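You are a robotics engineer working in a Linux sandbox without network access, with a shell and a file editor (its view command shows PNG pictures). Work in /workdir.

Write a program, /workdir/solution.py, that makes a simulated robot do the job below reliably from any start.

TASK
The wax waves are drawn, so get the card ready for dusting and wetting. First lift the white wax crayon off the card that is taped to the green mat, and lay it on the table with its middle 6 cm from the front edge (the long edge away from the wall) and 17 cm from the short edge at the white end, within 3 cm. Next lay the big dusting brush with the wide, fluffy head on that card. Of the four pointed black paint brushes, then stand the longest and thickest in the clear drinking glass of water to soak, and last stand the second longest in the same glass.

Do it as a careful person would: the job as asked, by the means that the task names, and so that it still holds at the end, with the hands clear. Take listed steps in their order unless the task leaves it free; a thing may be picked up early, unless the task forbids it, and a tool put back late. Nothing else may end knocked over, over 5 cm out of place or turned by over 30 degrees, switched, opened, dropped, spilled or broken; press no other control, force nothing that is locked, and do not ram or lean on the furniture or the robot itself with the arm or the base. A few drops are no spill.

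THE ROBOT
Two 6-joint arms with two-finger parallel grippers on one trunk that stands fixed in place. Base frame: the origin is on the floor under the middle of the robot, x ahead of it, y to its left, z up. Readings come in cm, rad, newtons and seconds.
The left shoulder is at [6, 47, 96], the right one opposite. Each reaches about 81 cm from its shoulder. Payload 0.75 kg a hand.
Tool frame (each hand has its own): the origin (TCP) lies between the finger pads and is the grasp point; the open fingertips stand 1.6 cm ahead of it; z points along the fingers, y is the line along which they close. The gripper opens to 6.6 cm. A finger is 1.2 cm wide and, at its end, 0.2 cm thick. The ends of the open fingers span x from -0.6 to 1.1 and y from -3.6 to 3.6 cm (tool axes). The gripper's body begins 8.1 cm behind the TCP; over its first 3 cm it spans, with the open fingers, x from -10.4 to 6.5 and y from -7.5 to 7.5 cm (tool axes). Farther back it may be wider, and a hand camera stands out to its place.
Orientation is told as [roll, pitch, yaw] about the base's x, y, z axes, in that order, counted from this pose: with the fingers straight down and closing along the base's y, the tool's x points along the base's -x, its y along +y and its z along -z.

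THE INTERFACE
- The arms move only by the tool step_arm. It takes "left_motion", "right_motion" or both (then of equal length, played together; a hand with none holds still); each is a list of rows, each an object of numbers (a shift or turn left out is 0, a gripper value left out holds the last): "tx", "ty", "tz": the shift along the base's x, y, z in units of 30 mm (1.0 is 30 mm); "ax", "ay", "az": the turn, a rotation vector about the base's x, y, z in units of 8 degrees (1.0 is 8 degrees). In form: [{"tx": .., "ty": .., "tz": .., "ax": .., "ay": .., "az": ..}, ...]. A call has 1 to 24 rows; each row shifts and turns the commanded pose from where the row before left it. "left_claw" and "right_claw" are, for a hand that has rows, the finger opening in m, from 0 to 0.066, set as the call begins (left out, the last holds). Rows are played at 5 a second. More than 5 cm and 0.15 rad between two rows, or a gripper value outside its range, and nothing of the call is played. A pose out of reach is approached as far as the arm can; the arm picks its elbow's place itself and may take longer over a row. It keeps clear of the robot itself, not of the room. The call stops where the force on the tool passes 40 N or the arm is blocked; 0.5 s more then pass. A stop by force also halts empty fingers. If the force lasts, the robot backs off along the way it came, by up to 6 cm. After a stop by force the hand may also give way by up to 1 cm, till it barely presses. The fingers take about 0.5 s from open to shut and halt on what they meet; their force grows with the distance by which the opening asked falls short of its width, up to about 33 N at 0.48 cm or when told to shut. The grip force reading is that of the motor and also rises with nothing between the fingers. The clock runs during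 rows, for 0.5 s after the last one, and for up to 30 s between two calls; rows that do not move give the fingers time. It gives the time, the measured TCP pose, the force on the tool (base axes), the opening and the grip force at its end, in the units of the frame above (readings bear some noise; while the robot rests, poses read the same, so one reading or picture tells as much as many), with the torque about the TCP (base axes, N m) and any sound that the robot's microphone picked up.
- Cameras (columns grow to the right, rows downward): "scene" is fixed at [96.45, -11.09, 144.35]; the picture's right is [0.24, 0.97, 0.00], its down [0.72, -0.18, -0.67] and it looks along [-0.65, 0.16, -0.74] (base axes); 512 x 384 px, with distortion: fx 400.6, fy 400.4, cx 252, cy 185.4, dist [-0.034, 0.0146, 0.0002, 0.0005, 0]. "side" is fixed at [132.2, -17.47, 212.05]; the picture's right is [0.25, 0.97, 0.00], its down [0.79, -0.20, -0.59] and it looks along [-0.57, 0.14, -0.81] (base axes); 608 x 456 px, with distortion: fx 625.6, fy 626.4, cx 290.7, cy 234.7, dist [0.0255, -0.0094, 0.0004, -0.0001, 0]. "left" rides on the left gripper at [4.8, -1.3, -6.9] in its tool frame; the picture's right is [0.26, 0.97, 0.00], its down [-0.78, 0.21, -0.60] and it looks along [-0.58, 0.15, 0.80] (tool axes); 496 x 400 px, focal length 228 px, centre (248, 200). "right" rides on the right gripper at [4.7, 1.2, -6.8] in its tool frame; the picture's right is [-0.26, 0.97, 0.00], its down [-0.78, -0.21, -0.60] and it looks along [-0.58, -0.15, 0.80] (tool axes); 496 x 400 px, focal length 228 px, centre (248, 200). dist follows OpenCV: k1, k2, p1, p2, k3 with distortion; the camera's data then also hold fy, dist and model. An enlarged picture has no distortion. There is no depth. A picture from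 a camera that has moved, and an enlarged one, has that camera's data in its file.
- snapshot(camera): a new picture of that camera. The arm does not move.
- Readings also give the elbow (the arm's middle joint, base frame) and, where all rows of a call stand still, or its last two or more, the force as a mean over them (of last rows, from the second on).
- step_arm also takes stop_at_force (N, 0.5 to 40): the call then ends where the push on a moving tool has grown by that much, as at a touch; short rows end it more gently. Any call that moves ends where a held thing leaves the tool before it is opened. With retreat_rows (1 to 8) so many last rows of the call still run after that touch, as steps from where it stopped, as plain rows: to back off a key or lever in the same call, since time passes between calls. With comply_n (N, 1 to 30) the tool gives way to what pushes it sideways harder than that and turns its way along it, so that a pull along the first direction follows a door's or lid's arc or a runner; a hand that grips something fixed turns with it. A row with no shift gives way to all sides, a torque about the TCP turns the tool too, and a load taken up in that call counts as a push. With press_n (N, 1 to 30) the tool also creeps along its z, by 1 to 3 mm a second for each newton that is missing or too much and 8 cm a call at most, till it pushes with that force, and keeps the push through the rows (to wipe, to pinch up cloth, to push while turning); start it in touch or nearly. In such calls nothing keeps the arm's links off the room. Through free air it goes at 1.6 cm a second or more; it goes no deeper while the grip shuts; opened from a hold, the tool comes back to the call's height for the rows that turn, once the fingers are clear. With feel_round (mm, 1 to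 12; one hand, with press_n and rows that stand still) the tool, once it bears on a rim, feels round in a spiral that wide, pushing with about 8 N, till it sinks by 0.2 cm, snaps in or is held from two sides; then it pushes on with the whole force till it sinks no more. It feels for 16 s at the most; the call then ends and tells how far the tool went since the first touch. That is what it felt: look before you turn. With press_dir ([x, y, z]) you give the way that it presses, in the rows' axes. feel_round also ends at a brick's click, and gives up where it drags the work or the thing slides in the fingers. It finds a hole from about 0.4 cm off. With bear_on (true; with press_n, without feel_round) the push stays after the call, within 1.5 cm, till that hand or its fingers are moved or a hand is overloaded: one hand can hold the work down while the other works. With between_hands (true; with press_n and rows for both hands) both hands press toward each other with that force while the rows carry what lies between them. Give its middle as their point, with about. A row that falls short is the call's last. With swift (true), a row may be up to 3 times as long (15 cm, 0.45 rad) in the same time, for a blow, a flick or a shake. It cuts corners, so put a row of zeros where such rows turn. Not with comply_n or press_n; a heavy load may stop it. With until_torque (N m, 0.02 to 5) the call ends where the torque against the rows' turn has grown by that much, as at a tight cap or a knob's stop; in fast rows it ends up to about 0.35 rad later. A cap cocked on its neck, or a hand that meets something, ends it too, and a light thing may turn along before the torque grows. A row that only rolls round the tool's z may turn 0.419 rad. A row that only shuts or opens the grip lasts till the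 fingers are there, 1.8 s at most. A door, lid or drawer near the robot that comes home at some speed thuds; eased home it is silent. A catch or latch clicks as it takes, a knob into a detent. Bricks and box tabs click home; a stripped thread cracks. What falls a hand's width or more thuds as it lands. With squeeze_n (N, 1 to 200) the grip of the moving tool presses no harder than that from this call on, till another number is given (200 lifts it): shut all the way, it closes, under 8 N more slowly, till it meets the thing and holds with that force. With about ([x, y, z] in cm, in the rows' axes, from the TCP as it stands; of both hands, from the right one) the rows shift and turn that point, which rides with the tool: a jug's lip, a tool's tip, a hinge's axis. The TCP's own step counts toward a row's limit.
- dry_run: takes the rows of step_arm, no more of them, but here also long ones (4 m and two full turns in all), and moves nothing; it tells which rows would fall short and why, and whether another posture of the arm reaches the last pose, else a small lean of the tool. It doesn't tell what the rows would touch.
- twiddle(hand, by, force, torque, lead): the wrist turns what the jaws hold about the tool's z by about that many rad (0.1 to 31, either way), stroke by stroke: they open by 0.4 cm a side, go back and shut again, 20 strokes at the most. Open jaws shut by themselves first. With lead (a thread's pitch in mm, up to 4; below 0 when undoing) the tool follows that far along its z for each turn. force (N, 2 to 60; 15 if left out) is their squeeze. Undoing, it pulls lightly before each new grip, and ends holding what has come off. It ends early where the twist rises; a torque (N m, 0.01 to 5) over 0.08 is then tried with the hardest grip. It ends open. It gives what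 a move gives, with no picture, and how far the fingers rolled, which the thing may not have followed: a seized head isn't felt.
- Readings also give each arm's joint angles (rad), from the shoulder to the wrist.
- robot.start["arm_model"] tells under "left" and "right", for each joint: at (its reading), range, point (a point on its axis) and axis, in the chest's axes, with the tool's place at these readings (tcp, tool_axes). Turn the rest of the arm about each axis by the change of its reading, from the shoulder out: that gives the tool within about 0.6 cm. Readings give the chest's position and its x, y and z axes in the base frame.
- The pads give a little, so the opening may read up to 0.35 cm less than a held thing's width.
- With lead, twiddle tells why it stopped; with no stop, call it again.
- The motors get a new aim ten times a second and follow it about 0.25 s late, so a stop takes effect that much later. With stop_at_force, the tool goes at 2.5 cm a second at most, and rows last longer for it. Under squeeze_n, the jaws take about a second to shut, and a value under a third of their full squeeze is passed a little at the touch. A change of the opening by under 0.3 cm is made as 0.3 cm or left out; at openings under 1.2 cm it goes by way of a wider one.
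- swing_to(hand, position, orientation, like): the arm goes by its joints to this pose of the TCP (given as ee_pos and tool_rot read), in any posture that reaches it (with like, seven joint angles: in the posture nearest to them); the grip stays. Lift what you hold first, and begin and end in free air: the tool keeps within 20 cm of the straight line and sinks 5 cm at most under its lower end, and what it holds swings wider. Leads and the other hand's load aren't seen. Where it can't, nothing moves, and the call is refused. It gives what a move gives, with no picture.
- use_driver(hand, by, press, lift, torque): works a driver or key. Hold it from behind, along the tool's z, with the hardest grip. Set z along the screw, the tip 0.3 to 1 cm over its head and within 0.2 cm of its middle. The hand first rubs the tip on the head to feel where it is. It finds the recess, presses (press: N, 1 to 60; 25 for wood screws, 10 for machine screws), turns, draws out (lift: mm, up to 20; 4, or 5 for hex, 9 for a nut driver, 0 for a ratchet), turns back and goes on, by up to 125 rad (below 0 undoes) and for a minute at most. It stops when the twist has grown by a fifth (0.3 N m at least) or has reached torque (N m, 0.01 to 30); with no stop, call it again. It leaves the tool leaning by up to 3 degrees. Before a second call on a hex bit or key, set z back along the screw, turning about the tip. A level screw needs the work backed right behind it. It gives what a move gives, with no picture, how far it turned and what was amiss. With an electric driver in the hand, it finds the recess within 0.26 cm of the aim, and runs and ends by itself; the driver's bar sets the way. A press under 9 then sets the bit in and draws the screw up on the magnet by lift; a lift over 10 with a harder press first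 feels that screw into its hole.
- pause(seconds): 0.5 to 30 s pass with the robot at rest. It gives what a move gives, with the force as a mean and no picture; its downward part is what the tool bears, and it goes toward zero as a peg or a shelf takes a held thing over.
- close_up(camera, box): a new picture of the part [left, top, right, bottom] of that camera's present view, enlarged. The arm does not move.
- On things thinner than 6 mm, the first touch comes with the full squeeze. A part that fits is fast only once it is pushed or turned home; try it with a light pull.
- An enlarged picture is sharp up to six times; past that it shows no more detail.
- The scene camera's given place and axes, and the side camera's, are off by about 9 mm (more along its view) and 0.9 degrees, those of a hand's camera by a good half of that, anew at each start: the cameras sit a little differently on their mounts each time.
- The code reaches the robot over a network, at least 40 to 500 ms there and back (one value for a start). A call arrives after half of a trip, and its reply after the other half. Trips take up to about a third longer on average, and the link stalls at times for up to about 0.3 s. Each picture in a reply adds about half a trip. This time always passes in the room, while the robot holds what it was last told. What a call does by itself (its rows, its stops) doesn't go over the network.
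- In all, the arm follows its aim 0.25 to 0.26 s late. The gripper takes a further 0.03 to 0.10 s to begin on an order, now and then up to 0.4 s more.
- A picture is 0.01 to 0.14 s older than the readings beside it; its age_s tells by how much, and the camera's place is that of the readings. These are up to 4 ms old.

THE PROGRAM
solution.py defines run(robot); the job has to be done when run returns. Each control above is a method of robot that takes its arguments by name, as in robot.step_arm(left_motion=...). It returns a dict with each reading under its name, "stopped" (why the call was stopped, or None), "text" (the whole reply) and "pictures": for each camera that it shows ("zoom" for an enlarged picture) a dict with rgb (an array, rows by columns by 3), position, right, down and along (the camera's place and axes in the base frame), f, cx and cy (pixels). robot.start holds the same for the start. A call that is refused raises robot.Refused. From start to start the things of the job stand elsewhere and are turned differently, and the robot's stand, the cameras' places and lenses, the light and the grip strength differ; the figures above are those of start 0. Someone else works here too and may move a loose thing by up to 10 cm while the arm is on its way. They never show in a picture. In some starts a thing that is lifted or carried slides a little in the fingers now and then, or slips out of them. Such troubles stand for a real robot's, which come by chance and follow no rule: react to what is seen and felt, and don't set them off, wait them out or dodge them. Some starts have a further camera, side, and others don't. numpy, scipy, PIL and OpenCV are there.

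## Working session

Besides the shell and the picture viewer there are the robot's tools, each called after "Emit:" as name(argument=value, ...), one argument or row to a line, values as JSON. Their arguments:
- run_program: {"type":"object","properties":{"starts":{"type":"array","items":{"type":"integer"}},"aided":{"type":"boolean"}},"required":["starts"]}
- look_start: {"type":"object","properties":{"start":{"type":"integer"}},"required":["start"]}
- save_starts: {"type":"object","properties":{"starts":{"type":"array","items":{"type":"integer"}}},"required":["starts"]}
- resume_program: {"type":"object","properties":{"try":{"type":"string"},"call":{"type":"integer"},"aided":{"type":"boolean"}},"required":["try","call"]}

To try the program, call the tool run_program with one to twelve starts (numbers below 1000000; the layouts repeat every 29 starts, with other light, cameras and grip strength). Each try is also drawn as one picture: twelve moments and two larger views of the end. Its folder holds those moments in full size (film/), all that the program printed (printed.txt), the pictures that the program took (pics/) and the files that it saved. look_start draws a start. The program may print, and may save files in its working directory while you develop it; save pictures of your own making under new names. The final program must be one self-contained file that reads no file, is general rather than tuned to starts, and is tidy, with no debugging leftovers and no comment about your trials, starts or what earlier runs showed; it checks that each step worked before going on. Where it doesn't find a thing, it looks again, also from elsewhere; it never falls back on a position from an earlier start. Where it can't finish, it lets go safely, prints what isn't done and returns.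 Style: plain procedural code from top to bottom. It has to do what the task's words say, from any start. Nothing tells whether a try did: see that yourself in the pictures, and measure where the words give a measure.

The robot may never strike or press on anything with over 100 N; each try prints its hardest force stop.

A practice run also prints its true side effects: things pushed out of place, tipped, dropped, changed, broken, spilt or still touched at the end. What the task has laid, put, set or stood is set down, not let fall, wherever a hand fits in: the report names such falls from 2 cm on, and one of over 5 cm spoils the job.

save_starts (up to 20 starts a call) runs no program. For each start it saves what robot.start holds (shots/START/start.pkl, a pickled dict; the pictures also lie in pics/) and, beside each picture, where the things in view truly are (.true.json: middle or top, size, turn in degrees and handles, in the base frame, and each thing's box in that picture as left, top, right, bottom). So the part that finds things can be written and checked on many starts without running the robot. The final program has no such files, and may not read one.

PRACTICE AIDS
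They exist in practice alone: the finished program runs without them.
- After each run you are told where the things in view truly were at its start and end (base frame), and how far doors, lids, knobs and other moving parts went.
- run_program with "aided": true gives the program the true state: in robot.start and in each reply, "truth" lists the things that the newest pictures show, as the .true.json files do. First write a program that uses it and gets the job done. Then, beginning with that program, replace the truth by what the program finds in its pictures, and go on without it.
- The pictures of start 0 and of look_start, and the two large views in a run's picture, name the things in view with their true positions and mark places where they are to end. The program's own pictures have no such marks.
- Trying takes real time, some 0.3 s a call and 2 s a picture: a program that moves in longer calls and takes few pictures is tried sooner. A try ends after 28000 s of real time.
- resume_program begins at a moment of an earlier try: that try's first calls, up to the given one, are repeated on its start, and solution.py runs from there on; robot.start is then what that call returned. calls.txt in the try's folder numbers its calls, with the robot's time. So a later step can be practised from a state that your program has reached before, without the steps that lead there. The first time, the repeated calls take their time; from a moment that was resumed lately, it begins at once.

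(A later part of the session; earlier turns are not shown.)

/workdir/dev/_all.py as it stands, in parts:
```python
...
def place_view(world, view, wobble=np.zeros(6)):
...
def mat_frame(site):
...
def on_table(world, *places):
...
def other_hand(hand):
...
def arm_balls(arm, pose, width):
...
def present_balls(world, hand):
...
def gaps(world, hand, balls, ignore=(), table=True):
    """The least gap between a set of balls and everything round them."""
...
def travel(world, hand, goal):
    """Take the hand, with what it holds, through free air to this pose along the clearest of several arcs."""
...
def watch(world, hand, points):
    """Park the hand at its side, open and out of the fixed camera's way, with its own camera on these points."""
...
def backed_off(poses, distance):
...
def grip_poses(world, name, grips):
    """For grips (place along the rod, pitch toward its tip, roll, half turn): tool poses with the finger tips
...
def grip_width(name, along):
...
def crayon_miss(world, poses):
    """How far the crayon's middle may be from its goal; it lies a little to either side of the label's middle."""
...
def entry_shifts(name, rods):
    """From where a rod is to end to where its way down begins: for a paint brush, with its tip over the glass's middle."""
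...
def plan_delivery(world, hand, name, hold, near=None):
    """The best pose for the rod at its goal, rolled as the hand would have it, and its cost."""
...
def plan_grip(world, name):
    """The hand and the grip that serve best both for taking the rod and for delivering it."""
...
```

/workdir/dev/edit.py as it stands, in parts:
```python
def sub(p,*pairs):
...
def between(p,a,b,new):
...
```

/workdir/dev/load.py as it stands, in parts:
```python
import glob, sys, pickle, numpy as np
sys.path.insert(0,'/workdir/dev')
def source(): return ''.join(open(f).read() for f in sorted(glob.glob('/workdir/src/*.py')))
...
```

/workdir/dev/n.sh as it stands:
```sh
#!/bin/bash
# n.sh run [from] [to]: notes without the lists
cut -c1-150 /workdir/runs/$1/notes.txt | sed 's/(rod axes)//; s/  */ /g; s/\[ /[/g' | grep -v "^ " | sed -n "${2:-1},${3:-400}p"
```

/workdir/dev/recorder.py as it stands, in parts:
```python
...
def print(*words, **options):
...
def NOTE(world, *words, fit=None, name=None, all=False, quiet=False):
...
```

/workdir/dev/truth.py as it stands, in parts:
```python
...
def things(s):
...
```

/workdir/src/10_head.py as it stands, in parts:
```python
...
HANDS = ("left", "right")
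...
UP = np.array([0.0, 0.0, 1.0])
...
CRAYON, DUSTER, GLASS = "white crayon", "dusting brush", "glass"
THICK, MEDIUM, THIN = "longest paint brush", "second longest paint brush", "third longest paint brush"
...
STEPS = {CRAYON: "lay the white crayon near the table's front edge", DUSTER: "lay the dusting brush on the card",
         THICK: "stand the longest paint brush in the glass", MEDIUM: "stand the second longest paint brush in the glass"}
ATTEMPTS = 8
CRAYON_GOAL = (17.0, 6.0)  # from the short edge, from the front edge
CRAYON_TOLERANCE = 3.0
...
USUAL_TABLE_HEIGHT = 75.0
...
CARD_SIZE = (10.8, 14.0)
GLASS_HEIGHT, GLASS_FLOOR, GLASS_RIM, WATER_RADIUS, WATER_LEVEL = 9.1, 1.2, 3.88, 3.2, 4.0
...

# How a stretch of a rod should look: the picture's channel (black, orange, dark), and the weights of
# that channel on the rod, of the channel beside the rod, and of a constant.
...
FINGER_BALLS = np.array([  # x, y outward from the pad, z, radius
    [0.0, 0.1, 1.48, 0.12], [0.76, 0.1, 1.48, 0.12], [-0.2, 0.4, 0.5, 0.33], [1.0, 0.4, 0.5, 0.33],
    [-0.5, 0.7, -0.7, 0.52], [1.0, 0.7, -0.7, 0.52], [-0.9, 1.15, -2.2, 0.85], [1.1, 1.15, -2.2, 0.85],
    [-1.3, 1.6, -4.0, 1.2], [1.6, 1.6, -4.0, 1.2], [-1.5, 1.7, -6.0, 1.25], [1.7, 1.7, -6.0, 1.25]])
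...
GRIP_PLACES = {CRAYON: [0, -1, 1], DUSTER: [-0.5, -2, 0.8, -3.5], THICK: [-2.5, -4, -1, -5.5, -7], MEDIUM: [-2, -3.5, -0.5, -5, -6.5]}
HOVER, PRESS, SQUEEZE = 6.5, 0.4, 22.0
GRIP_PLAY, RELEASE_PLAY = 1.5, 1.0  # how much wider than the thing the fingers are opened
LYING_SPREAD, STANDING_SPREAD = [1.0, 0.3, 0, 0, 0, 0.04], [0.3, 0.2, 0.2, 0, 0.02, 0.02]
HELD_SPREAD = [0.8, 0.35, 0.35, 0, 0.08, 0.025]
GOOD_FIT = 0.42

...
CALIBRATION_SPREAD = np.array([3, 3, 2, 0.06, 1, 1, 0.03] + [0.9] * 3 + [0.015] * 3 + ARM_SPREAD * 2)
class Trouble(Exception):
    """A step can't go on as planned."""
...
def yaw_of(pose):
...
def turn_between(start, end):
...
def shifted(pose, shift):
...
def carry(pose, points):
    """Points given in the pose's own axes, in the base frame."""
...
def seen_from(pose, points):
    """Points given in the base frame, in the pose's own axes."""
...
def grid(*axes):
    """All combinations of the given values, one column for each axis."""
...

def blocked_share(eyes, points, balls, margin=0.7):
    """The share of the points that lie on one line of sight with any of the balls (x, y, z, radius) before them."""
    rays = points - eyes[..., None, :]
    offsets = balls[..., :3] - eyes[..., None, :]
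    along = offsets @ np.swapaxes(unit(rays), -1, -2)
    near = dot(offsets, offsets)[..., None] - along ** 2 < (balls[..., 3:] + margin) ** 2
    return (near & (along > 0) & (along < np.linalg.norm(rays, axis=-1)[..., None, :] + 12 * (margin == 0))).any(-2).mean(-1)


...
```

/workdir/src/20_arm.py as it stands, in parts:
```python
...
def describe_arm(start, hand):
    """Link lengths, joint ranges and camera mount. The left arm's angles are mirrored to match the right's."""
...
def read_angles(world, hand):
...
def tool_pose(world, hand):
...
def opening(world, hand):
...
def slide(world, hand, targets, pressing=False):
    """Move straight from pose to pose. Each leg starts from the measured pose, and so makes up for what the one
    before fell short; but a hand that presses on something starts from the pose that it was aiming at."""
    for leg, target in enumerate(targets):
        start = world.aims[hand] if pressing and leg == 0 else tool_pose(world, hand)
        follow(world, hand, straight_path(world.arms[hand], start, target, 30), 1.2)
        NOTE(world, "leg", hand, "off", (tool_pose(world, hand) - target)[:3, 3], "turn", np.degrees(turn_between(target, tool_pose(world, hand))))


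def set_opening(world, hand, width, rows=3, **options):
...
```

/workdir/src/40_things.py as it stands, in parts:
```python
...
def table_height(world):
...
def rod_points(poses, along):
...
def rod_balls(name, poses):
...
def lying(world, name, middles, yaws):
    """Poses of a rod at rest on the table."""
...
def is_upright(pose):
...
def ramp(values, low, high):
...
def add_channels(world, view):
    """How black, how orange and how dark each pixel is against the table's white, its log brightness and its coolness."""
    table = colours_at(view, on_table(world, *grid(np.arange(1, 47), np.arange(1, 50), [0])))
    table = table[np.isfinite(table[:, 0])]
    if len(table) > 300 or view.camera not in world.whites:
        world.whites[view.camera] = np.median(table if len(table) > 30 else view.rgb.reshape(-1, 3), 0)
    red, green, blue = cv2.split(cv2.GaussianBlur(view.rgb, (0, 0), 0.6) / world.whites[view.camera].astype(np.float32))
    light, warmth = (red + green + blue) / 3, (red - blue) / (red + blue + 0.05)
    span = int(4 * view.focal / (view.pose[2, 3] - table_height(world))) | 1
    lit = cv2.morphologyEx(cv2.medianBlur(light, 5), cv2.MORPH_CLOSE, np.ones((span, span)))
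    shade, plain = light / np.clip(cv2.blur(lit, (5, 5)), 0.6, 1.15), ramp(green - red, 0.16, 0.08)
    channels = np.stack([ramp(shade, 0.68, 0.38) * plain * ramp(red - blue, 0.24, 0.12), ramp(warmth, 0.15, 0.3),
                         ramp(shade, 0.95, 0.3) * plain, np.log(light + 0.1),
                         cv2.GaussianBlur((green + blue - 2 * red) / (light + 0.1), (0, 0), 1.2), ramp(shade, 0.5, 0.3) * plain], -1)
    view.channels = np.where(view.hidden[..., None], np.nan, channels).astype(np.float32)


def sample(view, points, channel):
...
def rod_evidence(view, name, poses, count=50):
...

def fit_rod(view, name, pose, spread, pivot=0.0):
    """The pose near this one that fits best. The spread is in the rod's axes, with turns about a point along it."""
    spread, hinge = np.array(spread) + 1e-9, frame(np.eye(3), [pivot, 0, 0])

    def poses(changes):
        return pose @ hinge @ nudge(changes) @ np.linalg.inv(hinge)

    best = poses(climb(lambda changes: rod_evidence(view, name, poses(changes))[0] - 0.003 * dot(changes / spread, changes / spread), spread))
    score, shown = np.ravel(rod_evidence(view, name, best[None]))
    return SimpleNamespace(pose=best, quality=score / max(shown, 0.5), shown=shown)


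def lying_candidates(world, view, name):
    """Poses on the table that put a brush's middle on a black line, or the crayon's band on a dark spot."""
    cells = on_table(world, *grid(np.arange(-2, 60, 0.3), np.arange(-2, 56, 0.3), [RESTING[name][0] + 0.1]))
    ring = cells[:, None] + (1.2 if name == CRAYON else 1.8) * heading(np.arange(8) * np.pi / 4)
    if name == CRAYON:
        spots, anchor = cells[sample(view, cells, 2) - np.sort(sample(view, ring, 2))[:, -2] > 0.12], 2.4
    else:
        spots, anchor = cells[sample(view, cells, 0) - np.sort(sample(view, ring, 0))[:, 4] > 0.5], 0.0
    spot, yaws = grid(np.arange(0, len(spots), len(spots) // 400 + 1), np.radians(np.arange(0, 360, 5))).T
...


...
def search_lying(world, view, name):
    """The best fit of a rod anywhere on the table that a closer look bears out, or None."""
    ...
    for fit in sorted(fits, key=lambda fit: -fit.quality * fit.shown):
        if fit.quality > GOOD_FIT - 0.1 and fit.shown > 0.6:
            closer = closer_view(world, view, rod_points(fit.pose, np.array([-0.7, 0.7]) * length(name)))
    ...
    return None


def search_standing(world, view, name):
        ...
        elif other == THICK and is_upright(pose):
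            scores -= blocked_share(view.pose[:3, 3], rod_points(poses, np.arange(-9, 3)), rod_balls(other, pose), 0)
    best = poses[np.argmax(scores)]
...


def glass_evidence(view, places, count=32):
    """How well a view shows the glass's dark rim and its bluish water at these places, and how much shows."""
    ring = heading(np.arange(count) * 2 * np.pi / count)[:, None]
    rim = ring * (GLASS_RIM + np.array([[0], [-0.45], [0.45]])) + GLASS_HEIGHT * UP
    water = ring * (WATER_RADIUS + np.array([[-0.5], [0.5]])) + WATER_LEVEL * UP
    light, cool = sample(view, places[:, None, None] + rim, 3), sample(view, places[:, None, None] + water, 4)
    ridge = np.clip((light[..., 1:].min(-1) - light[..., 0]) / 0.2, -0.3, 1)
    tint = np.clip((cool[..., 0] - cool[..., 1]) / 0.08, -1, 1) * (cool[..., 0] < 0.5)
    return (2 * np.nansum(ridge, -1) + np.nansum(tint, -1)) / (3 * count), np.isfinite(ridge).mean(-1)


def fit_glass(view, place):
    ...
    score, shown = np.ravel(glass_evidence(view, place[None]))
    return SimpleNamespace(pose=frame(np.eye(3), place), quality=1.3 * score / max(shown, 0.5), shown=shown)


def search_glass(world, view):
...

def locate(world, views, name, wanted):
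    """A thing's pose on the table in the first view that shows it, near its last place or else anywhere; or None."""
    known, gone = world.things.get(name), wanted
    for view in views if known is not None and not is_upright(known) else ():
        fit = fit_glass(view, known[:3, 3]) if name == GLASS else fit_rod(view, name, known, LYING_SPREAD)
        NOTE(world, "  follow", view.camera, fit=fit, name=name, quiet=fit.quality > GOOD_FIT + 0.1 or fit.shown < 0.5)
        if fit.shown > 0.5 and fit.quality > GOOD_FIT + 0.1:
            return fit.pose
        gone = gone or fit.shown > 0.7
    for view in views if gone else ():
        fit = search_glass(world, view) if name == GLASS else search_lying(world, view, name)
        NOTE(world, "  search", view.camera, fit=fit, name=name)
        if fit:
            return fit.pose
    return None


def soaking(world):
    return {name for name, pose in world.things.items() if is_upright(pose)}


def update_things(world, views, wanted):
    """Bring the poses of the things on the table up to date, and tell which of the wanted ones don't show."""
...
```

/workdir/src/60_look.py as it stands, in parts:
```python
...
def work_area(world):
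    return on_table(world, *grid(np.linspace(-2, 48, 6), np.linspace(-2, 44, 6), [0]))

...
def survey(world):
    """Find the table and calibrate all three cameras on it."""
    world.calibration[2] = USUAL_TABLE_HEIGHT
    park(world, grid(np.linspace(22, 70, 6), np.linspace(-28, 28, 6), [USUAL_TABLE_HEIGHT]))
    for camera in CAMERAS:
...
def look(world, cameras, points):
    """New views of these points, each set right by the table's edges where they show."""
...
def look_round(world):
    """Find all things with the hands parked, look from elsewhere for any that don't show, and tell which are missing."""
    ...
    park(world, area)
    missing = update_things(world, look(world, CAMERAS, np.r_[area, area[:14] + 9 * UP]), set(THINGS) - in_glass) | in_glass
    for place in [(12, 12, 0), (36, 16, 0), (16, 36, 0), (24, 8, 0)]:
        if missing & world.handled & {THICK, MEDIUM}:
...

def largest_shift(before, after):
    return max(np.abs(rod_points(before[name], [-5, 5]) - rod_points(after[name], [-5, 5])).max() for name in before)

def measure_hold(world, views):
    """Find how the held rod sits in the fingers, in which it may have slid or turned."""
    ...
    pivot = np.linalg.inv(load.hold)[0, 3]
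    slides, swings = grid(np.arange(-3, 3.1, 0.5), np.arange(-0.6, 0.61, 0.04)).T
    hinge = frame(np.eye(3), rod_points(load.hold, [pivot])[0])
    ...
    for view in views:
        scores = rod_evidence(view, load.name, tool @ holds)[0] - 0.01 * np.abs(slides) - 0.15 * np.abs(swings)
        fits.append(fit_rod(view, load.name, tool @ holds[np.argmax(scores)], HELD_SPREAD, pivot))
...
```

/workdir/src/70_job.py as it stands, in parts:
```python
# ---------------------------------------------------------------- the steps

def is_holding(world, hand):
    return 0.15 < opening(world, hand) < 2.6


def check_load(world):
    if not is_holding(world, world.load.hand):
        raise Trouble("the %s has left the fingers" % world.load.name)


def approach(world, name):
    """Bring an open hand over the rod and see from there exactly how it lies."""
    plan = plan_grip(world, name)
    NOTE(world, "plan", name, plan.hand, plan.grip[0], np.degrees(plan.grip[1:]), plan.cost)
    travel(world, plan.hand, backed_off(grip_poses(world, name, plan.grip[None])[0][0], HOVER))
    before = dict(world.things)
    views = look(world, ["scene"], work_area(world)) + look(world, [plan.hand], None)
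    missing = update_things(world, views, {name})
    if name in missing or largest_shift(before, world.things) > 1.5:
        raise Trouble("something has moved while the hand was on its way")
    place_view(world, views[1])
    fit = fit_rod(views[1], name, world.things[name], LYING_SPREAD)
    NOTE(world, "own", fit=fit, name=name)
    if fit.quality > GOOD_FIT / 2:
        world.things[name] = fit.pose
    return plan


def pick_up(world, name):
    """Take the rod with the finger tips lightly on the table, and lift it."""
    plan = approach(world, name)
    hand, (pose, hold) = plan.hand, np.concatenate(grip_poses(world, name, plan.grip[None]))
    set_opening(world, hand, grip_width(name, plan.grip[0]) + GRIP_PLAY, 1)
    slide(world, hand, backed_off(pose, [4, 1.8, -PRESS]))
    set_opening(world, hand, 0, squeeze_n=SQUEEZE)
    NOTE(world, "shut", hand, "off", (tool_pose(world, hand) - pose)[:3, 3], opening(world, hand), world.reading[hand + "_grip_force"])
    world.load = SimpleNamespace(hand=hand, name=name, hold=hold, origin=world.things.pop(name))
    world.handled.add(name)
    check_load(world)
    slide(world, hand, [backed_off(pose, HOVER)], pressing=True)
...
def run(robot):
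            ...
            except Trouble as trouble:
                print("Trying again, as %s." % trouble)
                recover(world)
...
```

```bash
cd /workdir; ls runs | tail -4; grep -n "JET\|WATER_RADIUS" src/*.py | cut -c1-170; sed -n '/^def rod_samples/,/^def brush_evidence/p' src/40_things.py; head -3 solution.py | cut -c1-120
```

```text
012_start3
012_start4
013_start1
014_start0
src/10_head.py:37:GLASS_HEIGHT, GLASS_FLOOR, GLASS_RIM, WATER_RADIUS, WATER_LEVEL = 9.1, 1.2, 3.88, 3.2, 4.0
src/10_head.py:43:BLACK, ORANGE, JET = (0, 2, -1, -1), (1, 2, -1, -1), (5, 2, -1, -1)
src/10_head.py:48:    DUSTER: [(-1.2, 0.28, BARE), (0, 0.28, JET), (3, 0.6, JET), (7, 0.88, JET), (9, 0.97, JET), (12.2, 0.8, BARE),
src/40_things.py:236:    water = ring * (WATER_RADIUS + np.array([[-0.5], [0.5]])) + WATER_LEVEL * UP
def rod_samples(view, name, poses, along, channels):
    """A channel's mean across the rod at each place along it, and its two values beside the rod."""
    radii = np.maximum(radius_at(name, along), 0.15)
    offsets = np.outer(np.maximum(radii / 2, radii - 0.28), [-1, 0, 1, 0, 0]) + np.outer(radii + 0.3, [0, 0, 0, -1, 1])
    across = unit(np.cross(poses[:, :3, 0], poses[:, :3, 3] - view.pose[:3, 3]))
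    values = sample(view, rod_points(poses, along)[:, :, None] + offsets[..., None] * across[:, None, None], channels)
    return values[..., :3].mean(-1), values[..., 3:]


def brush_evidence(view, name, poses, count):
"""Clear the card, lay the dusting brush on it and stand the two longest paint brushes in the glass.

The program first calibrates its cameras and arms on the edges of the mat and the table. It then
```

```bash
cd /workdir; python - <<'E'
import sys; sys.path.insert(0,'/workdir/dev')
from edit import *
sub('src/10_head.py',
 ("9.1, 1.2, 3.88, 3.2, 4.0","9.1, 1.2, 3.88, 3.7, 4.0"),
 ("ATTEMPTS = 8","ATTEMPTS = 14"),
 ("6.5, 0.4, 22.0","6.5, 0.3, 22.0"),
 ("""the picture's channel (black, orange, dark), and""","""the picture's channel (black, orange, jet black), and"""),
 ("(5, 2, -1, -1)","(2, 2, -1, -1)"),
 ("GOOD_FIT = 0.42","DOUBTFUL_FIT, GOOD_FIT, SURE_FIT = 0.32, 0.42, 0.55"),
 ('''def blocked_share(eyes, points, balls, margin=0.7):
    """The share of the points that lie on one line of sight with any of the balls (x, y, z, radius) before them."""''',
  '''def blocked_share(eyes, points, balls, margin=0.7, depth=0.0):
    """The share of the points that are in line with a ball (x, y, z, radius) before them or up to this depth behind."""'''),
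 ("+ 12 * (margin == 0))","+ depth)"))
sub('src/40_things.py',
 ('''"""How black, how orange and how dark each pixel is against the table's white, its log brightness and its coolness."""''',
  '''"""Each pixel against the table's white: how black, orange and jet black it is, its log brightness, coolness and darkness."""'''),
 ("""                         ramp(shade, 0.95, 0.3) * plain, np.log(light + 0.1),""","""                         ramp(shade, 0.5, 0.3) * plain, np.log(light + 0.1),"""),
 ("1.2), ramp(shade, 0.5, 0.3) * plain], -1)","1.2), ramp(shade, 0.95, 0.3) * plain], -1)"),
 ("cells[sample(view, cells, 2) - np.sort(sample(view, ring, 2))","cells[sample(view, cells, 5) - np.sort(sample(view, ring, 5))"),
 ('''def fit_rod(view, name, pose, spread, pivot=0.0):''','''def merit(view, name, poses):
    """The evidence, with a brush's hidden parts counted as half right so that they don't push a fit aside."""
    score, shown = rod_evidence(view, name, poses)
    return score if name == CRAYON else score + (1 - shown) / 2


def fit_rod(view, name, pose, spread, pivot=0.0):'''),
 ("lambda changes: rod_evidence(view, name, poses(changes))[0] - 0.003","lambda changes: merit(view, name, poses(changes)) - 0.003"),
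 ('''def lying_candidates(''','''def follow_lying(world, view, name, pose):
    """The best fit of a rod that lies on about the same line as this pose."""
    shifts = np.arange(-10, 10.1, 0.5)
    poses = lying(world, name, rod_points(pose, shifts), np.full_like(shifts, yaw_of(pose)))
    scores = merit(view, name, poses) - 0.25 * ramp(np.abs(shifts), 0, 4)
    return fit_rod(view, name, poses[np.argmax(scores)], LYING_SPREAD)


def lying_candidates('''),
 ("if fit.quality > GOOD_FIT - 0.1 and fit.shown > 0.6:","if fit.quality > DOUBTFUL_FIT and fit.shown > 0.6:"),
 ("rod_balls(other, pose), 0)","rod_balls(other, pose), 0, 12)"),
 ("""shows the glass's dark rim and""","""shows the glass's dark or gleaming rim and"""),
 ("[[0], [-0.45], [0.45]]","[[0], [-0.4], [0.4]]"),
 ("""    ridge = np.clip((light[..., 1:].min(-1) - light[..., 0]) / 0.2, -0.3, 1)
""","""    rises = light[..., 1:] - light[..., :1]
    ridge = np.clip(np.maximum(rises.min(-1), -0.6 * rises.max(-1)) / 0.2, -0.3, 1)
"""),
 ("""    return (2 * np.nansum(ridge, -1) + np.nansum(tint, -1)) / (3 * count), np.isfinite(ridge).mean(-1)""",
  """    marks = np.concatenate([ridge, ridge, tint], -1)
    return np.nan_to_num(marks).mean(-1), np.isfinite(marks).mean(-1)"""),
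 ("quality=1.3 * score / max(shown, 0.5)","quality=1.15 * score / max(shown, 0.5)"))
between('src/40_things.py','def locate(','def soaking(','''def locate(world, views, name, wanted):
    """A thing's pose on the table, or None. It is sought near its last place first, and elsewhere where that is in doubt."""
    known, near = world.things.get(name), []
    for view in views if known is not None and not is_upright(known) else ():
        fit = fit_glass(view, known[:3, 3]) if name == GLASS else follow_lying(world, view, name, known)
        NOTE(world, "  follow", view.camera, fit=fit, name=name, quiet=fit.quality > SURE_FIT or fit.shown < 0.5)
        if fit.shown > 0.5:
            if fit.quality > SURE_FIT:
                return fit.pose
            near.append(fit)
    best = max([fit.quality for fit in near], default=0)
    for view in views if wanted or any(fit.shown > 0.7 for fit in near) else ():
        fit = search_glass(world, view) if name == GLASS else search_lying(world, view, name)
        NOTE(world, "  search", view.camera, fit=fit, name=name)
        if fit and fit.quality > best + 0.15:
            return fit.pose
    return next((fit.pose for fit in near if fit.quality > DOUBTFUL_FIT), None)


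''')
sub('src/60_look.py',
 ('''    return on_table(world, *grid(np.linspace(-2, 48, 6), np.linspace(-2, 44, 6), [0]))''',
  '''    """Points over the table's white end, some of them as high as the glass."""
    return on_table(world, *grid(np.linspace(-2, 48, 6), np.linspace(-2, 44, 6), [0]), *grid([0, 12], [0, 20, 40], [10]))'''),
 ("np.r_[area, area[:14] + 9 * UP]","area"),
 ("[(12, 12, 0), (36, 16, 0), (16, 36, 0), (24, 8, 0)]","[(12, 12, 0), (36, 16, 0), (16, 36, 0), (24, 8, 0), (40, 34, 0)]"),
 ("np.arange(-3, 3.1, 0.5), np.arange(-0.6","np.arange(-6, 6.1, 0.5), np.arange(-0.6"),
 ("scores = rod_evidence(view, load.name, tool @ holds)[0] - 0.01 * np.abs(slides)","scores = merit(view, load.name, tool @ holds) - 0.02 * np.abs(slides)"))
between('src/60_look.py','def largest_shift(','def measure_hold(','''def look_again(world, hands, wanted):
    """Look while a hand is at work. Tells whether all is where it was and the wanted things show, and gives the last view."""
    before = [*world.things.values(), mat_frame(world.calibration)]
    views = look(world, ["scene"], work_area(world)) + look(world, hands, None)
    missing = update_things(world, views, wanted)
    after = [*world.things.values(), mat_frame(world.calibration)]
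    shifts = [np.linalg.norm((old - new)[:2, 3]) + 5 * abs(np.sin(yaw_of(old) - yaw_of(new))) for old, new in zip(before[:-1], after)]
    shifts.append(np.abs(before[-1] - after[-1]).max())
    NOTE(world, "changed", missing, list(world.things), np.array(shifts), quiet=not missing and max(shifts) < 1.2)
    return not missing and max(shifts) < 1.8, views[-1]


''')
open('/workdir/src/70_job.py','w').write('''# ---------------------------------------------------------------- the steps

def is_holding(world):
    return world.load is not None and opening(world, world.load.hand) > 0.15


def check_load(world):
    if not is_holding(world):
        raise Trouble("the %s has left the fingers" % world.load.name)


def approach(world, name):
    """Bring an open hand over the rod and see from there exactly how it lies."""
    plan = plan_grip(world, name)
    NOTE(world, "plan", name, plan.hand, plan.grip[0], np.degrees(plan.grip[1:]), plan.cost)
    travel(world, plan.hand, backed_off(grip_poses(world, name, plan.grip[None])[0][0], HOVER))
    unchanged, view = look_again(world, [plan.hand], {name})
    if not unchanged:
        raise Trouble("something has moved while the hand was on its way")
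    place_view(world, view)
    fit = fit_rod(view, name, world.things[name], LYING_SPREAD)
    NOTE(world, "own", fit=fit, name=name)
    if fit.quality > GOOD_FIT / 2:
        world.things[name] = fit.pose
    return plan


def pick_up(world, name):
    """Take the rod with the finger tips lightly on the table, and lift it."""
    plan = approach(world, name)
    hand, width = plan.hand, grip_width(name, plan.grip[0])
    pose, hold = np.concatenate(grip_poses(world, name, plan.grip[None]))
    set_opening(world, hand, width + GRIP_PLAY, 1)
    slide(world, hand, backed_off(pose, [4, 1.8]))
    if not look_again(world, [hand], set())[0]:
        raise Trouble("something has moved while the hand was coming down")
    slide(world, hand, [backed_off(pose, -PRESS)])
    set_opening(world, hand, width + 0.55, 3, squeeze_n=SQUEEZE)
    set_opening(world, hand, 0)
    NOTE(world, "shut", hand, "off", (tool_pose(world, hand) - pose)[:3, 3], opening(world, hand), width, world.reading[hand + "_grip_force"])
    if not 0.55 * width < opening(world, hand) < width + 0.45:
        set_opening(world, hand, width + GRIP_PLAY)
        raise Trouble("the fingers did not close on the %s" % name)
    world.load = SimpleNamespace(hand=hand, name=name, hold=hold, origin=world.things.pop(name))
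    world.handled.add(name)
    slide(world, hand, [backed_off(pose, HOVER)], pressing=True)
    check_load(world)


def release(world):
    """Open the fingers a little, let the rod come to rest between them and draw the hand back."""
    hand, name = world.load.hand, world.load.name
    pose = tool_pose(world, hand)
    world.things[name], world.load = pose @ world.load.hold, None
    NOTE(world, "release", name=name, fit=SimpleNamespace(pose=world.things[name], quality=0, shown=0))
    set_opening(world, hand, opening(world, hand) + RELEASE_PLAY, 5)
    slide(world, hand, [backed_off(pose, HOVER)], pressing=True)


def plan_way_down(world, near=None):
    """The tool's pose with the held rod at its goal, and the shift to where the way down to it begins."""
    load = world.load
    rod, _ = plan_delivery(world, load.hand, load.name, load.hold, near)
    if rod is None:
        raise Trouble("the %s can't be brought to its place" % load.name)
    return rod @ np.linalg.inv(load.hold), entry_shifts(load.name, rod)


def lower(world, pose, shift):
    """Bring the held rod down to its place. If things move meanwhile, go back up and return False."""
    hand, in_glass = world.load.hand, world.load.name in (THICK, MEDIUM)
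    watchers, wanted = (HANDS, {GLASS}) if in_glass else ([hand], set())
    for shares in ([1, 0.7], [0.3]) if in_glass else ([1, 0.4],):
        slide(world, hand, [shifted(pose, share * shift) for share in shares])
        if not look_again(world, watchers, wanted)[0]:
            slide(world, hand, [shifted(pose, shift)])
            return False
    slide(world, hand, [shifted(pose, 0 if in_glass else -PRESS * UP)])
    check_load(world)
    return True


def deliver(world):
    """Carry the held rod to over its place, look again from there, set it down and let go."""
    load = world.load
    pose, shift = plan_way_down(world)
    for _ in range(6):
        travel(world, load.hand, shifted(pose, shift))
        check_load(world)
        points = rod_points(shifted(pose, shift) @ load.hold, np.linspace(-12, 12, 7))
        if load.name in (THICK, MEDIUM):
            watch(world, other_hand(load.hand), np.r_[points, carry(world.things[GLASS], [2 * UP, 6 * UP, 9 * UP])])
            look_again(world, HANDS, {GLASS})
            measure_hold(world, look(world, ["scene", other_hand(load.hand)], points))
        else:
            look_again(world, [other_hand(load.hand)], set())
        pose, shift = plan_way_down(world, read_angles(world, load.hand))
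        ends = rod_points(np.array([shifted(pose, shift), tool_pose(world, load.hand)]) @ load.hold, [-10, 10])
        if np.abs(ends[0] - ends[1]).max() < 3 and lower(world, pose, shift):
            return release(world)
    raise Trouble("the place for the %s keeps changing" % load.name)


def lay_back(world):
    """Lift the held rod clear and bring it back to where it lay, or, failing that, down where it is."""
    load = world.load
    pose = load.origin @ np.linalg.inv(load.hold)
    try:
        if is_upright(tool_pose(world, load.hand) @ load.hold):
            depth = table_height(world) + GLASS_HEIGHT + 3 - rod_balls(load.name, tool_pose(world, load.hand) @ load.hold)[:, 2].min()
            slide(world, load.hand, [shifted(tool_pose(world, load.hand), max(depth, 0) * UP)])
        travel(world, load.hand, backed_off(pose, HOVER))
        slide(world, load.hand, backed_off(pose, [2, -PRESS]))
    except Trouble:
        poses = shifted(tool_pose(world, load.hand), -np.arange(0, 60, 0.2)[:, None] * UP)
        balls = np.concatenate([arm_balls(world.arms[load.hand], poses, opening(world, load.hand)), rod_balls(load.name, poses @ load.hold)], 1)
        if is_holding(world):
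            slide(world, load.hand, [poses[np.argmax(gaps(world, load.hand, balls) < 0)]])


def recover(world):
    """Lay down what is still held after a trouble, and lift the hands clear."""
    if is_holding(world):
        lay_back(world)
    if is_holding(world):
        release(world)
    world.load = None
    for hand in HANDS:
        if gaps(world, hand, present_balls(world, hand)[:2 * len(FINGER_BALLS)]) < 2.5:
            slide(world, hand, [backed_off(tool_pose(world, hand), HOVER)])


def is_done(world, name):
    pose = world.things[name]
    if name == CRAYON:
        return crayon_miss(world, pose) < CRAYON_TOLERANCE - 0.15
    if name == DUSTER:
        places = seen_from(mat_frame(world.calibration), rod_points(pose, [-1, 4]))
        return np.all(np.abs(places[:, :2]) < np.divide(CARD_SIZE, 2) - 1)
    return is_upright(pose)


def run(robot):
    world = SimpleNamespace(robot=robot, reading=robot.start, arms={hand: describe_arm(robot.start, hand) for hand in HANDS},
                            calibration=np.zeros(len(CALIBRATION_SPREAD)), covariance=np.diag(CALIBRATION_SPREAD ** 2),
                            leads={hand: np.zeros(6) for hand in HANDS}, aims={}, things={}, whites={}, handled=set(), load=None)
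    world.calibration[2] = USUAL_TABLE_HEIGHT
    open_steps, surveyed = list(STEPS), False
    for attempt in range(ATTEMPTS + 2):
        try:
            recover(world)
            if not surveyed:
                survey(world)
                surveyed = True
            missing = look_round(world)
            NOTE(world, "round", missing, all=True)
            open_steps = [name for name in STEPS if name not in world.things or not is_done(world, name)]
            if not open_steps or attempt >= ATTEMPTS:
                break
            lost = missing & {open_steps[0]} or {GLASS} - set(world.things)
            if lost:
                print("The %s was not found." % lost.pop())
                break
            pick_up(world, open_steps[0])
            deliver(world)
        except (Trouble, robot.Refused) as trouble:
            print("Trying again, as %s." % trouble)
    print("Not done: " + "; ".join(STEPS[name] for name in open_steps) + "." if open_steps else "The job is done.")
''')
sub('src/60_look.py',("    world.calibration[2] = USUAL_TABLE_HEIGHT\n",""))
sub('src/20_arm.py',("""np.degrees(turn_between(target, tool_pose(world, hand))))""","""np.degrees(turn_between(target, tool_pose(world, hand))), quiet=np.abs((tool_pose(world, hand) - target)[:3, 3]).max() < 1.0)"""))
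E
dev/build.sh; cat > dev/sum.py <<'E'
"""sum.py run-prefix: one line for each try"""
import sys,glob,re
for d in sorted(sum([glob.glob('/workdir/runs/%s*'%a) for a in sys.argv[1:]],[])):
    t=open(d+'/notes.txt').read().split('\n')
    print(d.split('/')[-1],re.findall(r'(\d+s)\]',''.join(t))[-1],'|',' | '.join(l[:110].replace('Trying again, as ','') for l in t if l and l[0] not in '[ '))
E
cat dev/fake.py | head -60
```

```text
1573 solution.py
from load import *
import truth
from logs import true_table
from scipy.spatial.transform import Rotation as Rot
np.set_printoptions(suppress=True,linewidth=200,precision=2)
class Fake:
    class Refused(Exception): pass
    def __init__(self,S,start):
        self.S=S; self.start=start; self.r={k:v for k,v in start.items() if k!='pictures'}; self.arms={h:S.describe_arm(start,h) for h in S.HANDS}; self.rows=0; self.calls=0
    def step_arm(self,**k):
        S=self.S; self.calls+=1
        for h in S.HANDS:
            rows=k.get(h+'_motion')
            if not rows: continue
            P=S.read_pose(self.r,h); self.rows+=len(rows); assert len(rows)<=24
            for row in rows:
                t=np.array([row.get(a,0) for a in ('tx','ty','tz')])*3; w=np.array([row.get(a,0) for a in ('ax','ay','az')])*np.radians(8)
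                assert np.linalg.norm(t)<=5 and np.linalg.norm(w)<=.15,(t,w)
                P=S.frame(S.turn(w)@P[:3,:3],P[:3,3]+t)
            self.r=dict(self.r); arm=self.arms[h]
            self.r[h+'_ee_pos']=P[:3,3]; self.r[h+'_tool_rot']=Rot.from_matrix(P[:3,:3]@np.diag([-1.,1,-1])).as_euler('xyz')
            q=np.zeros(7); q[arm.joints]=S.arm_angles(arm,P)*arm.signs; self.r[h+'_joint angles']=q
            if h+'_claw' in k: self.r[h+'_gripper_width']=k[h+'_claw']*100
        return self.r
def fake_world(S,s):
    d=truth.start(s); w=bare_world(S,d); w.robot=Fake(S,d); w.things={}; w.load=None
    T=truth.things(s); TT=true_table(dict(start=dict(truth=list(T.values())))); c,u,v=TT[:2,3],TT[:2,0],TT[:2,1]; a=np.arctan2(u[1],u[0])
    w.calibration[:7]=np.r_[c,76,a,39,17,0]
    return w,T
```

Emit:
run_program(
  starts=[5,6,7,8,9,10],
  aided=true,
)

```text
start 5: the simulator could not run this start; take another

start 6: the simulator could not run this start; take another

start 7: the program ran to its end; ended at 354 s after 179 calls; force stops 0; side effects: none; picture: runs/015_start7/film.png
truly, at the start (base frame, cm): white wax crayon middle [37.9, -17.8, 76.7], turned 79.0 degrees; front of the craft table top [35.5, -55.0, 76.0], turned -90.0 degrees; soft dusting brush middle [34.0, -6.0, 77.0], turned 0.0 degrees; watercolour card middle [38.8, -18.9, 76.2], turned -90.0 degrees; thick paint brush middle [48.0, 2.9, 76.6], turned -90.0 degrees; medium paint brush middle [29.3, 9.9, 76.4], turned -120.0 degrees; right-edge tape strip middle [38.9, -24.4, 76.3], turned -179.0 degrees; small craft mat middle [39.0, -19.0, 76.1], turned -90.0 degrees; top-edge tape strip middle [45.7, -18.9, 76.2], turned -90.0 degrees; bottom-edge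 tape strip middle [31.8, -18.9, 76.2], turned -90.0 degrees; left-edge tape strip middle [39.0, -13.5, 76.3], turned 180.0 degrees; brush glass middle [40.8, 13.8, 80.6], turned -178.0 degrees; practice card middle [61.0, -16.0, 76.0], turned -86.0 degrees; fine paint brush middle [62.2, -32.6, 76.3], turned 4.0 degrees; thin paint brush middle [64.2, -33.5, 76.4], turned 7.0 degrees; narrow brush towel middle [66.1, -32.2, 76.0], its own corners [[54.6, -28.4, 76.0], [54.8, -36.4, 76.0], [77.7, -35.9, 76.2], [77.5, -28.0, 76.1]], 100% lying open
truly, at the end (base frame, cm): white wax crayon middle [28.4, 3.4, 76.4], turned 61.0 degrees; soft dusting brush middle [38.2, -18.3, 77.2], turned -1.0 degrees; watercolour card middle [39.5, -18.2, 76.2], turned -90.0 degrees; thick paint brush middle [44.3, 14.8, 86.2], turned -166.0 degrees; brush glass top [40.8, 13.8, 77.2], turned -178.0 degrees; medium paint brush middle [38.0, 12.2, 85.3], turned 6.0 degrees; bottom-edge tape strip middle [32.5, -18.1, 76.2], turned -90.0 degrees; right-edge tape strip middle [39.6, -23.7, 76.3], turned -180.0 degrees; brush glass middle [40.8, 13.8, 80.6], turned -178.0 degrees; small craft mat middle [39.7, -18.3, 76.1], turned -90.0 degrees
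The job is done.
cpu 126.2 pictures 82

start 8: the simulator could not run this start; take another

start 9: the simulator could not run this start; take another

start 10: the simulator could not run this start; take another
```

```bash
cd /workdir; ls -la runs | tail -8; ls runs/015_*; free -m; df -h /workdir | tail -1; du -sh runs; uptime
```

```text
drwxr-xr-x  4 agent agent 4096 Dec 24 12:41 013_start1
drwxr-xr-x  4 agent agent 4096 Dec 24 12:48 014_start0
drwxr-xr-x  4 agent agent 4096 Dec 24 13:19 015_start10
drwxr-xr-x  4 agent agent 4096 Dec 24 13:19 015_start5
drwxr-xr-x  4 agent agent 4096 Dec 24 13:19 015_start6
drwxr-xr-x  4 agent agent 4096 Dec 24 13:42 015_start7
drwxr-xr-x  4 agent agent 4096 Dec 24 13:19 015_start8
drwxr-xr-x  4 agent agent 4096 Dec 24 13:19 015_start9
runs/015_start10:
notes.txt
pics
printed.txt
solution.py

runs/015_start5:
notes.txt
pics
printed.txt
solution.py

runs/015_start6:
notes.txt
pics
printed.txt
solution.py

runs/015_start7:
calls.txt
film
film.png
log.pkl
notes.txt
pics
printed.txt
solution.py

runs/015_start8:
notes.txt
pics
printed.txt
solution.py

runs/015_start9:
notes.txt
pics
printed.txt
solution.py
               total        used        free      shared  buff/cache   available
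Mem:            3984         340        3648          13         215        3644
Swap:              0           0           0
/dev/vda        252G  2.4G   79G   3% /
691M	runs
 13:42:41 up  3:49,  0 users,  load average: 3.03, 11.95, 8.54
```

```bash
cd /workdir; dev/n.sh 015_start7
```

```text
[29 v12 77s] search scene glass q 1.03 shown 1.00 err [-0.26 0.21 0. ]
[30 v13 77s] search scene dusting brush q 0.95 shown 1.00 err [-0.23 -0.06 0.01] yaw -0.1/0.0 pitch 2.9/3
[31 v14 77s] search scene longest paint q 0.69 shown 1.00 err [-0.07 0.36 -0.05] yaw -89.9/-90.0 pitch -0.0/0
[32 v15 77s] search scene second longest q 0.93 shown 1.00 err [0.04 0.04 0.02] yaw -120.7/-120.0 pitch 0.6/1
[33 v16 77s] search scene white crayon q 1.03 shown 1.00 err [-0.87 -0.33 -0.08] yaw 79.7/79.0 pitch -0.0/0
[33 v16 77s] round set()
[33 v16 77s] plan white crayon right -1.0 [10. 0. 0.] 0.22
[37 v18 100s] own white crayon q 0.69 shown 1.00 err [-0.6 0.13 -0.08] yaw 79.4/79.0 pitch 0.0/0
[45 v20 112s] shut right off [0.28 0.42 0.24] 0.75 0.8 20.8
[54 v24 127s] release white crayon q 0.00 shown 0.00 err [-0.55 -0.11 0.11] yaw 59.9/60.0 pitch 0.3/10
[61 v27 137s] round set()
[61 v27 137s] plan dusting brush right -0.5 [10. 0. 180.] 0.11
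[65 v29 148s] own dusting brush q 0.97 shown 0.76 err [0.09 0.17 0.01] yaw 0.3/0.0 pitch 2.9/3
[73 v31 161s] shut right off [0.23 0.08 0.23] 1.78 1.9 19.0
[77 v33 166s] follow scene white crayon q 0.54 shown 1.00 err [-0.8 -0.01 0.02] yaw 60.9/61.0 pitch -0.0/120
[77 v33 166s] follow left white crayon q 0.50 shown 1.00 err [-1.06 -0.18 0.02] yaw 61.7/61.0 pitch 0.0/120
[77 v33 166s] search scene white crayon none
[78 v34 166s] search left white crayon q 0.75 shown 1.00 err [-1.11 -0.02 0.02] yaw 60.9/61.0 pitch 0.0/120
[83 v36 177s] release dusting brush q 0.00 shown 0.00 err [-0.18 -0.21 0.24] yaw -0.2/0.0 pitch 3.3/8
[90 v39 187s] round set()
[90 v39 187s] plan longest paint brush left -1.0 [10. 0. 0.] 3.35
[94 v41 200s] own longest paint q 0.76 shown 0.80 err [0.42 0.12 -0.05] yaw -89.5/-90.0 pitch -0.0/0
[102 v43 213s] shut left off [0.06 -0.15 0.16] 1.03 1.13 18.9
[103 v43 216s] leg left off [-0.28 0.35 -1.28] turn [1.17 1.19 0.01]
[108 v46 223s] follow scene white crayon q 0.48 shown 1.00 err [-0.81 -0.05 0.02] yaw 60.6/61.0 pitch 0.0/120
[110 v48 223s] hold scene 0.5 0.0 longest paint q 0.42 shown 0.43 err [1.4 -0.08 0.38] yaw -173.9/-169.0 pitch -57.7/57
[110 v48 223s] hold right -0.5 0.0 longest paint q 0.76 shown 0.71 err [-0.03 0.1 -0.08] yaw -169.7/-169.0 pitch -58.3/57
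[110 v48 223s] assumed longest paint q 0.00 shown 0.00 err [0.12 -0.09 0.15] yaw -168.7/-169.0 pitch -57.1/57
[115 v51 231s] follow scene white crayon q 0.48 shown 1.00 err [-0.81 -0.05 0.02] yaw 60.4/61.0 pitch -0.0/120
[119 v54 237s] follow scene white crayon q 0.40 shown 1.00 err [-0.78 -0.12 0.02] yaw 60.3/61.0 pitch 0.0/120
[120 v54 241s] release longest paint q 0.00 shown 0.00 err [0.09 0.22 -0.04] yaw -165.4/-164.0 pitch -60.3/59
[131 v58 263s] standing left longest paint q 0.87 shown 1.00 err [0.04 -0.01 -0.05] yaw -165.3/-166.0 pitch -53.1/56
[132 v58 267s] round set()
[132 v58 267s] plan second longest paint brush left -2.0 [0. 0. 0.] 0.21
[135 v60 273s] follow scene white crayon q 0.49 shown 1.00 err [-0.81 -0.06 0.02] yaw 60.3/61.0 pitch -0.0/120
[135 v60 273s] own second longest q 0.88 shown 0.94 err [0.46 0.06 0.02] yaw -120.6/-120.0 pitch 0.6/1
[140 v62 281s] follow scene second longest q 0.52 shown 0.79 err [0.12 -0.07 0.02] yaw -120.7/-120.0 pitch 0.6/1
[140 v62 281s] follow scene white crayon q 0.21 shown 1.00 err [-0.82 -0.05 0.02] yaw 60.9/61.0 pitch -0.0/120
[140 v62 281s] follow left white crayon q 0.33 shown 1.00 err [-1.52 -0.18 0.02] yaw 63.4/61.0 pitch 0.0/120
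[140 v62 281s] search scene white crayon none
[140 v62 281s] search left white crayon none
[143 v62 290s] shut left off [-0.08 -0.01 0.11] 0.73 0.77 24.9
[152 v67 303s] hold scene 0.0 -0.04 second longest q -0.03 shown 0.68 err [0.11 0.16 2. ] yaw 59.8/-71.0 pitch -50.5/102
[152 v67 303s] hold right 0.5 0.56 second longest q 0.82 shown 0.44 err [0.39 0.02 0.35] yaw -52.3/-71.0 pitch -77.8/102
[152 v67 303s] assumed second longest q 0.00 shown 0.00 err [0.34 -0.02 1.25] yaw 49.2/-71.0 pitch -63.5/102
[158 v72 310s] hold scene -0.5 0.12 second longest q 0.19 shown 0.56 err [0.41 0.44 0.56] yaw -24.7/-14.0 pitch -69.0/83
[158 v72 310s] hold right 0.0 0.08 second longest q 0.82 shown 0.41 err [0.17 -0.11 0.13] yaw -12.3/-14.0 pitch -66.3/83
[158 v72 310s] assumed second longest q 0.00 shown 0.00 err [0.39 -0.03 0.34] yaw -0.6/-14.0 pitch -64.1/83
[168 v78 327s] release second longest q 0.00 shown 0.00 err [0.2 -0.06 0.14] yaw -0.2/-1.0 pitch -64.2/78
[178 v82 348s] standing left longest paint q 0.86 shown 1.00 err [0.07 0.11 -0.03] yaw -164.2/-166.0 pitch -53.1/56
[178 v82 348s] standing left second longest q 0.74 shown 1.00 err [0.01 0.04 0.02] yaw 8.3/6.0 pitch -54.8/59
[179 v82 354s] round set()
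The job is done.
cpu 126.2 pictures 82
```

```bash
cd /workdir; for s in 9 5; do echo "== $s"; grep STOPPED runs/015_start$s/notes.txt | cut -c1-330; dev/n.sh 015_start$s | grep -v "follow\|search" | cut -c1-130; done
```

```text
== 9
   call 76 STOPPED stopped in row 1 (right hand): the force on the tool passed its limit at 40 N (the readings are from after the stop); the commanded pose is now the measured one
   call 105 STOPPED stopped in row 1 (right hand): the force on the tool passed its limit at 40 N (the readings are from after the stop); the commanded pose is now the measured one
[34 v16 84s] round set()
[34 v16 84s] plan white crayon right 1.0 [-10. 0. 180.] 0.26
[38 v18 105s] own white crayon q 0.58 shown 1.00 err [0.4 -0.16 -0.08] yaw -100.3/79.0 pitch 0.0/0
[46 v20 121s] shut right off [0.14 0.21 0.17] 0.76 0.8 23.9
[55 v24 140s] release white crayon q 0.00 shown 0.00 err [0.11 0.05 0.12] yaw -179.9/0.0 pitch -0.2/41
[63 v27 155s] round set()
[63 v27 155s] plan dusting brush right -0.5 [10. 0. 180.] 0.07
[68 v29 173s] own dusting brush q 0.95 shown 0.76 err [-0.08 0.2 0.01] yaw 4.8/4.0 pitch 2.9/3
[76 v31 188s] shut right off [-0.04 -0.02 0.3 ] 1.98 1.9 1.7
[85 v35 203s] release dusting brush q 0.00 shown 0.00 err [3.02 -12.67 -1.32] yaw -0.3/4.0 pitch 3.6/3
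[93 v39 213s] round set()
[93 v39 213s] plan dusting brush right -0.5 [10. 0. 180.] 0.08
[97 v42 223s] own dusting brush q 0.97 shown 0.76 err [-0.07 0.14 0.01] yaw 4.2/4.0 pitch 2.9/3
[105 v44 240s] shut right off [0.15 0.04 0.27] 2.14 1.9 0.2
[114 v48 256s] release dusting brush q 0.00 shown 0.00 err [2.91 -12.57 -1.38] yaw -0.0/3.0 pitch 3.4/3
[122 v52 267s] round set()
[122 v52 267s] plan dusting brush right -0.5 [10. 0. 180.] 0.09
[125 v54 275s] own dusting brush q 0.96 shown 0.76 err [-0.04 0.12 0.01] yaw 3.1/3.0 pitch 2.9/3
[133 v56 290s] shut right off [0.27 0.11 0.28] 1.77 1.9 23.7
[137 v58 295s] calibrate left 135 172 0.13
[142 v60 305s] release dusting brush q 0.00 shown 0.00 err [0.09 -0.19 0.26] yaw -0.2/-1.0 pitch 3.6/4
[149 v63 315s] round set()
[149 v63 315s] plan longest paint brush left -2.5 [10. 8. 180.] 1.24
[152 v65 323s] own longest paint q 0.87 shown 0.86 err [-0.27 0.12 -0.05] yaw -98.5/-98.0 pitch -0.0/0
[160 v67 339s] shut left off [0.19 -0.2 0.26] 0.97 1.04 24.3
[168 v72 348s] hold scene 0.0 0.0 longest paint q 0.22 shown 0.60 err [0.39 -0.2 0.66] yaw -138.3/-139.0 pitch -62.1/59
[168 v72 348s] hold right 0.0 -0.04 longest paint q 0.80 shown 0.74 err [-0.12 0.7 0.31] yaw -139.1/-139.0 pitch -58.8/59
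[168 v72 348s] assumed longest paint q 0.00 shown 0.00 err [-0.4 0.2 0.26] yaw -137.0/-139.0 pitch -59.2/59
== 5
   call 144 STOPPED stopped in row 1 (left hand): the force on the tool passed its limit at 40 N (the readings are from after the stop); the commanded pose is now the measured one
[33 v16 75s] round set()
[33 v16 75s] plan white crayon right 0.0 [10. 0. 0.] 0.13
[37 v18 96s] own white crayon q 0.71 shown 1.00 err [-0.5 0.09 -0.08] yaw 79.3/79.0 pitch -0.0/0
[45 v20 109s] shut right off [0.33 0.47 0.19] 0.76 0.8 20.1
[54 v24 126s] release white crayon q 0.00 shown 0.00 err [-0.15 -0.2 0.05] yaw -0.3/-1.0 pitch 0.2/8
[62 v27 140s] round set()
[62 v27 140s] plan dusting brush right -0.5 [0. 0. 180.] 0.1
[67 v29 157s] own dusting brush q 0.98 shown 0.76 err [0.01 0. 0.01] yaw -9.3/-9.0 pitch 2.9/3
[75 v31 170s] shut right off [0.16 -0.16 0.15] 1.78 1.9 20.3
[84 v35 184s] release dusting brush q 0.00 shown 0.00 err [0.09 -0.27 0.15] yaw 0.5/0.0 pitch 3.0/4
[91 v38 193s] round set()
[91 v38 193s] plan longest paint brush left -1.0 [0. 8. 180.] 5.8
[94 v40 202s] own longest paint q 0.94 shown 0.86 err [0.05 -0.07 -0.05] yaw -89.8/-90.0 pitch 0.0/0
[102 v42 215s] shut left off [0.22 -0.16 0.1 ] 1.03 1.13 20.2
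[103 v42 218s] leg left off [0.09 0.05 -1.08] turn [0.45 0.59 0.04]
[110 v47 227s] hold scene 0.5 0.0 longest paint q 0.91 shown 0.63 err [0.34 -0.13 0.12] yaw -152.2/-154.0 pitch -58.6/59
[110 v47 227s] hold right 0.0 0.04 longest paint q 0.90 shown 0.80 err [-0.1 -0.51 -0.5 ] yaw -153.8/-154.0 pitch -58.4/59
[110 v47 227s] assumed longest paint q 0.00 shown 0.00 err [0.03 0.06 0.15] yaw -153.6/-154.0 pitch -58.2/59
[120 v53 242s] release longest paint q 0.00 shown 0.00 err [-0.02 -0.57 -0.51] yaw -135.2/-135.0 pitch -60.5/61
[131 v57 266s] standing left longest paint q 0.81 shown 1.00 err [0.09 0.13 0.03] yaw -133.8/-135.0 pitch -53.1/69
[132 v57 270s] round set()
[132 v57 270s] plan second longest paint brush left -2.0 [10. 0. 180.] 0.55
[137 v59 284s] own second longest q 0.89 shown 0.88 err [-0.12 -0.03 0.02] yaw -0.4/0.0 pitch 0.6/1
[145 v61 298s] shut left off [0.06 0.01 0.22] 0.0 0.77 15.6
Trying again, as the fingers did not close on the second longest paint brush.
[154 v65 311s] rival second longest third longest 0.84 0.85
[156 v66 320s] standing left longest paint q 0.81 shown 1.00 err [0.12 0.08 0.05] yaw -133.8/-135.0 pitch -53.1/69
[157 v66 326s] round set()
[157 v66 326s] plan second longest paint brush right -2.0 [20. 0. 0.] 0.31
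```

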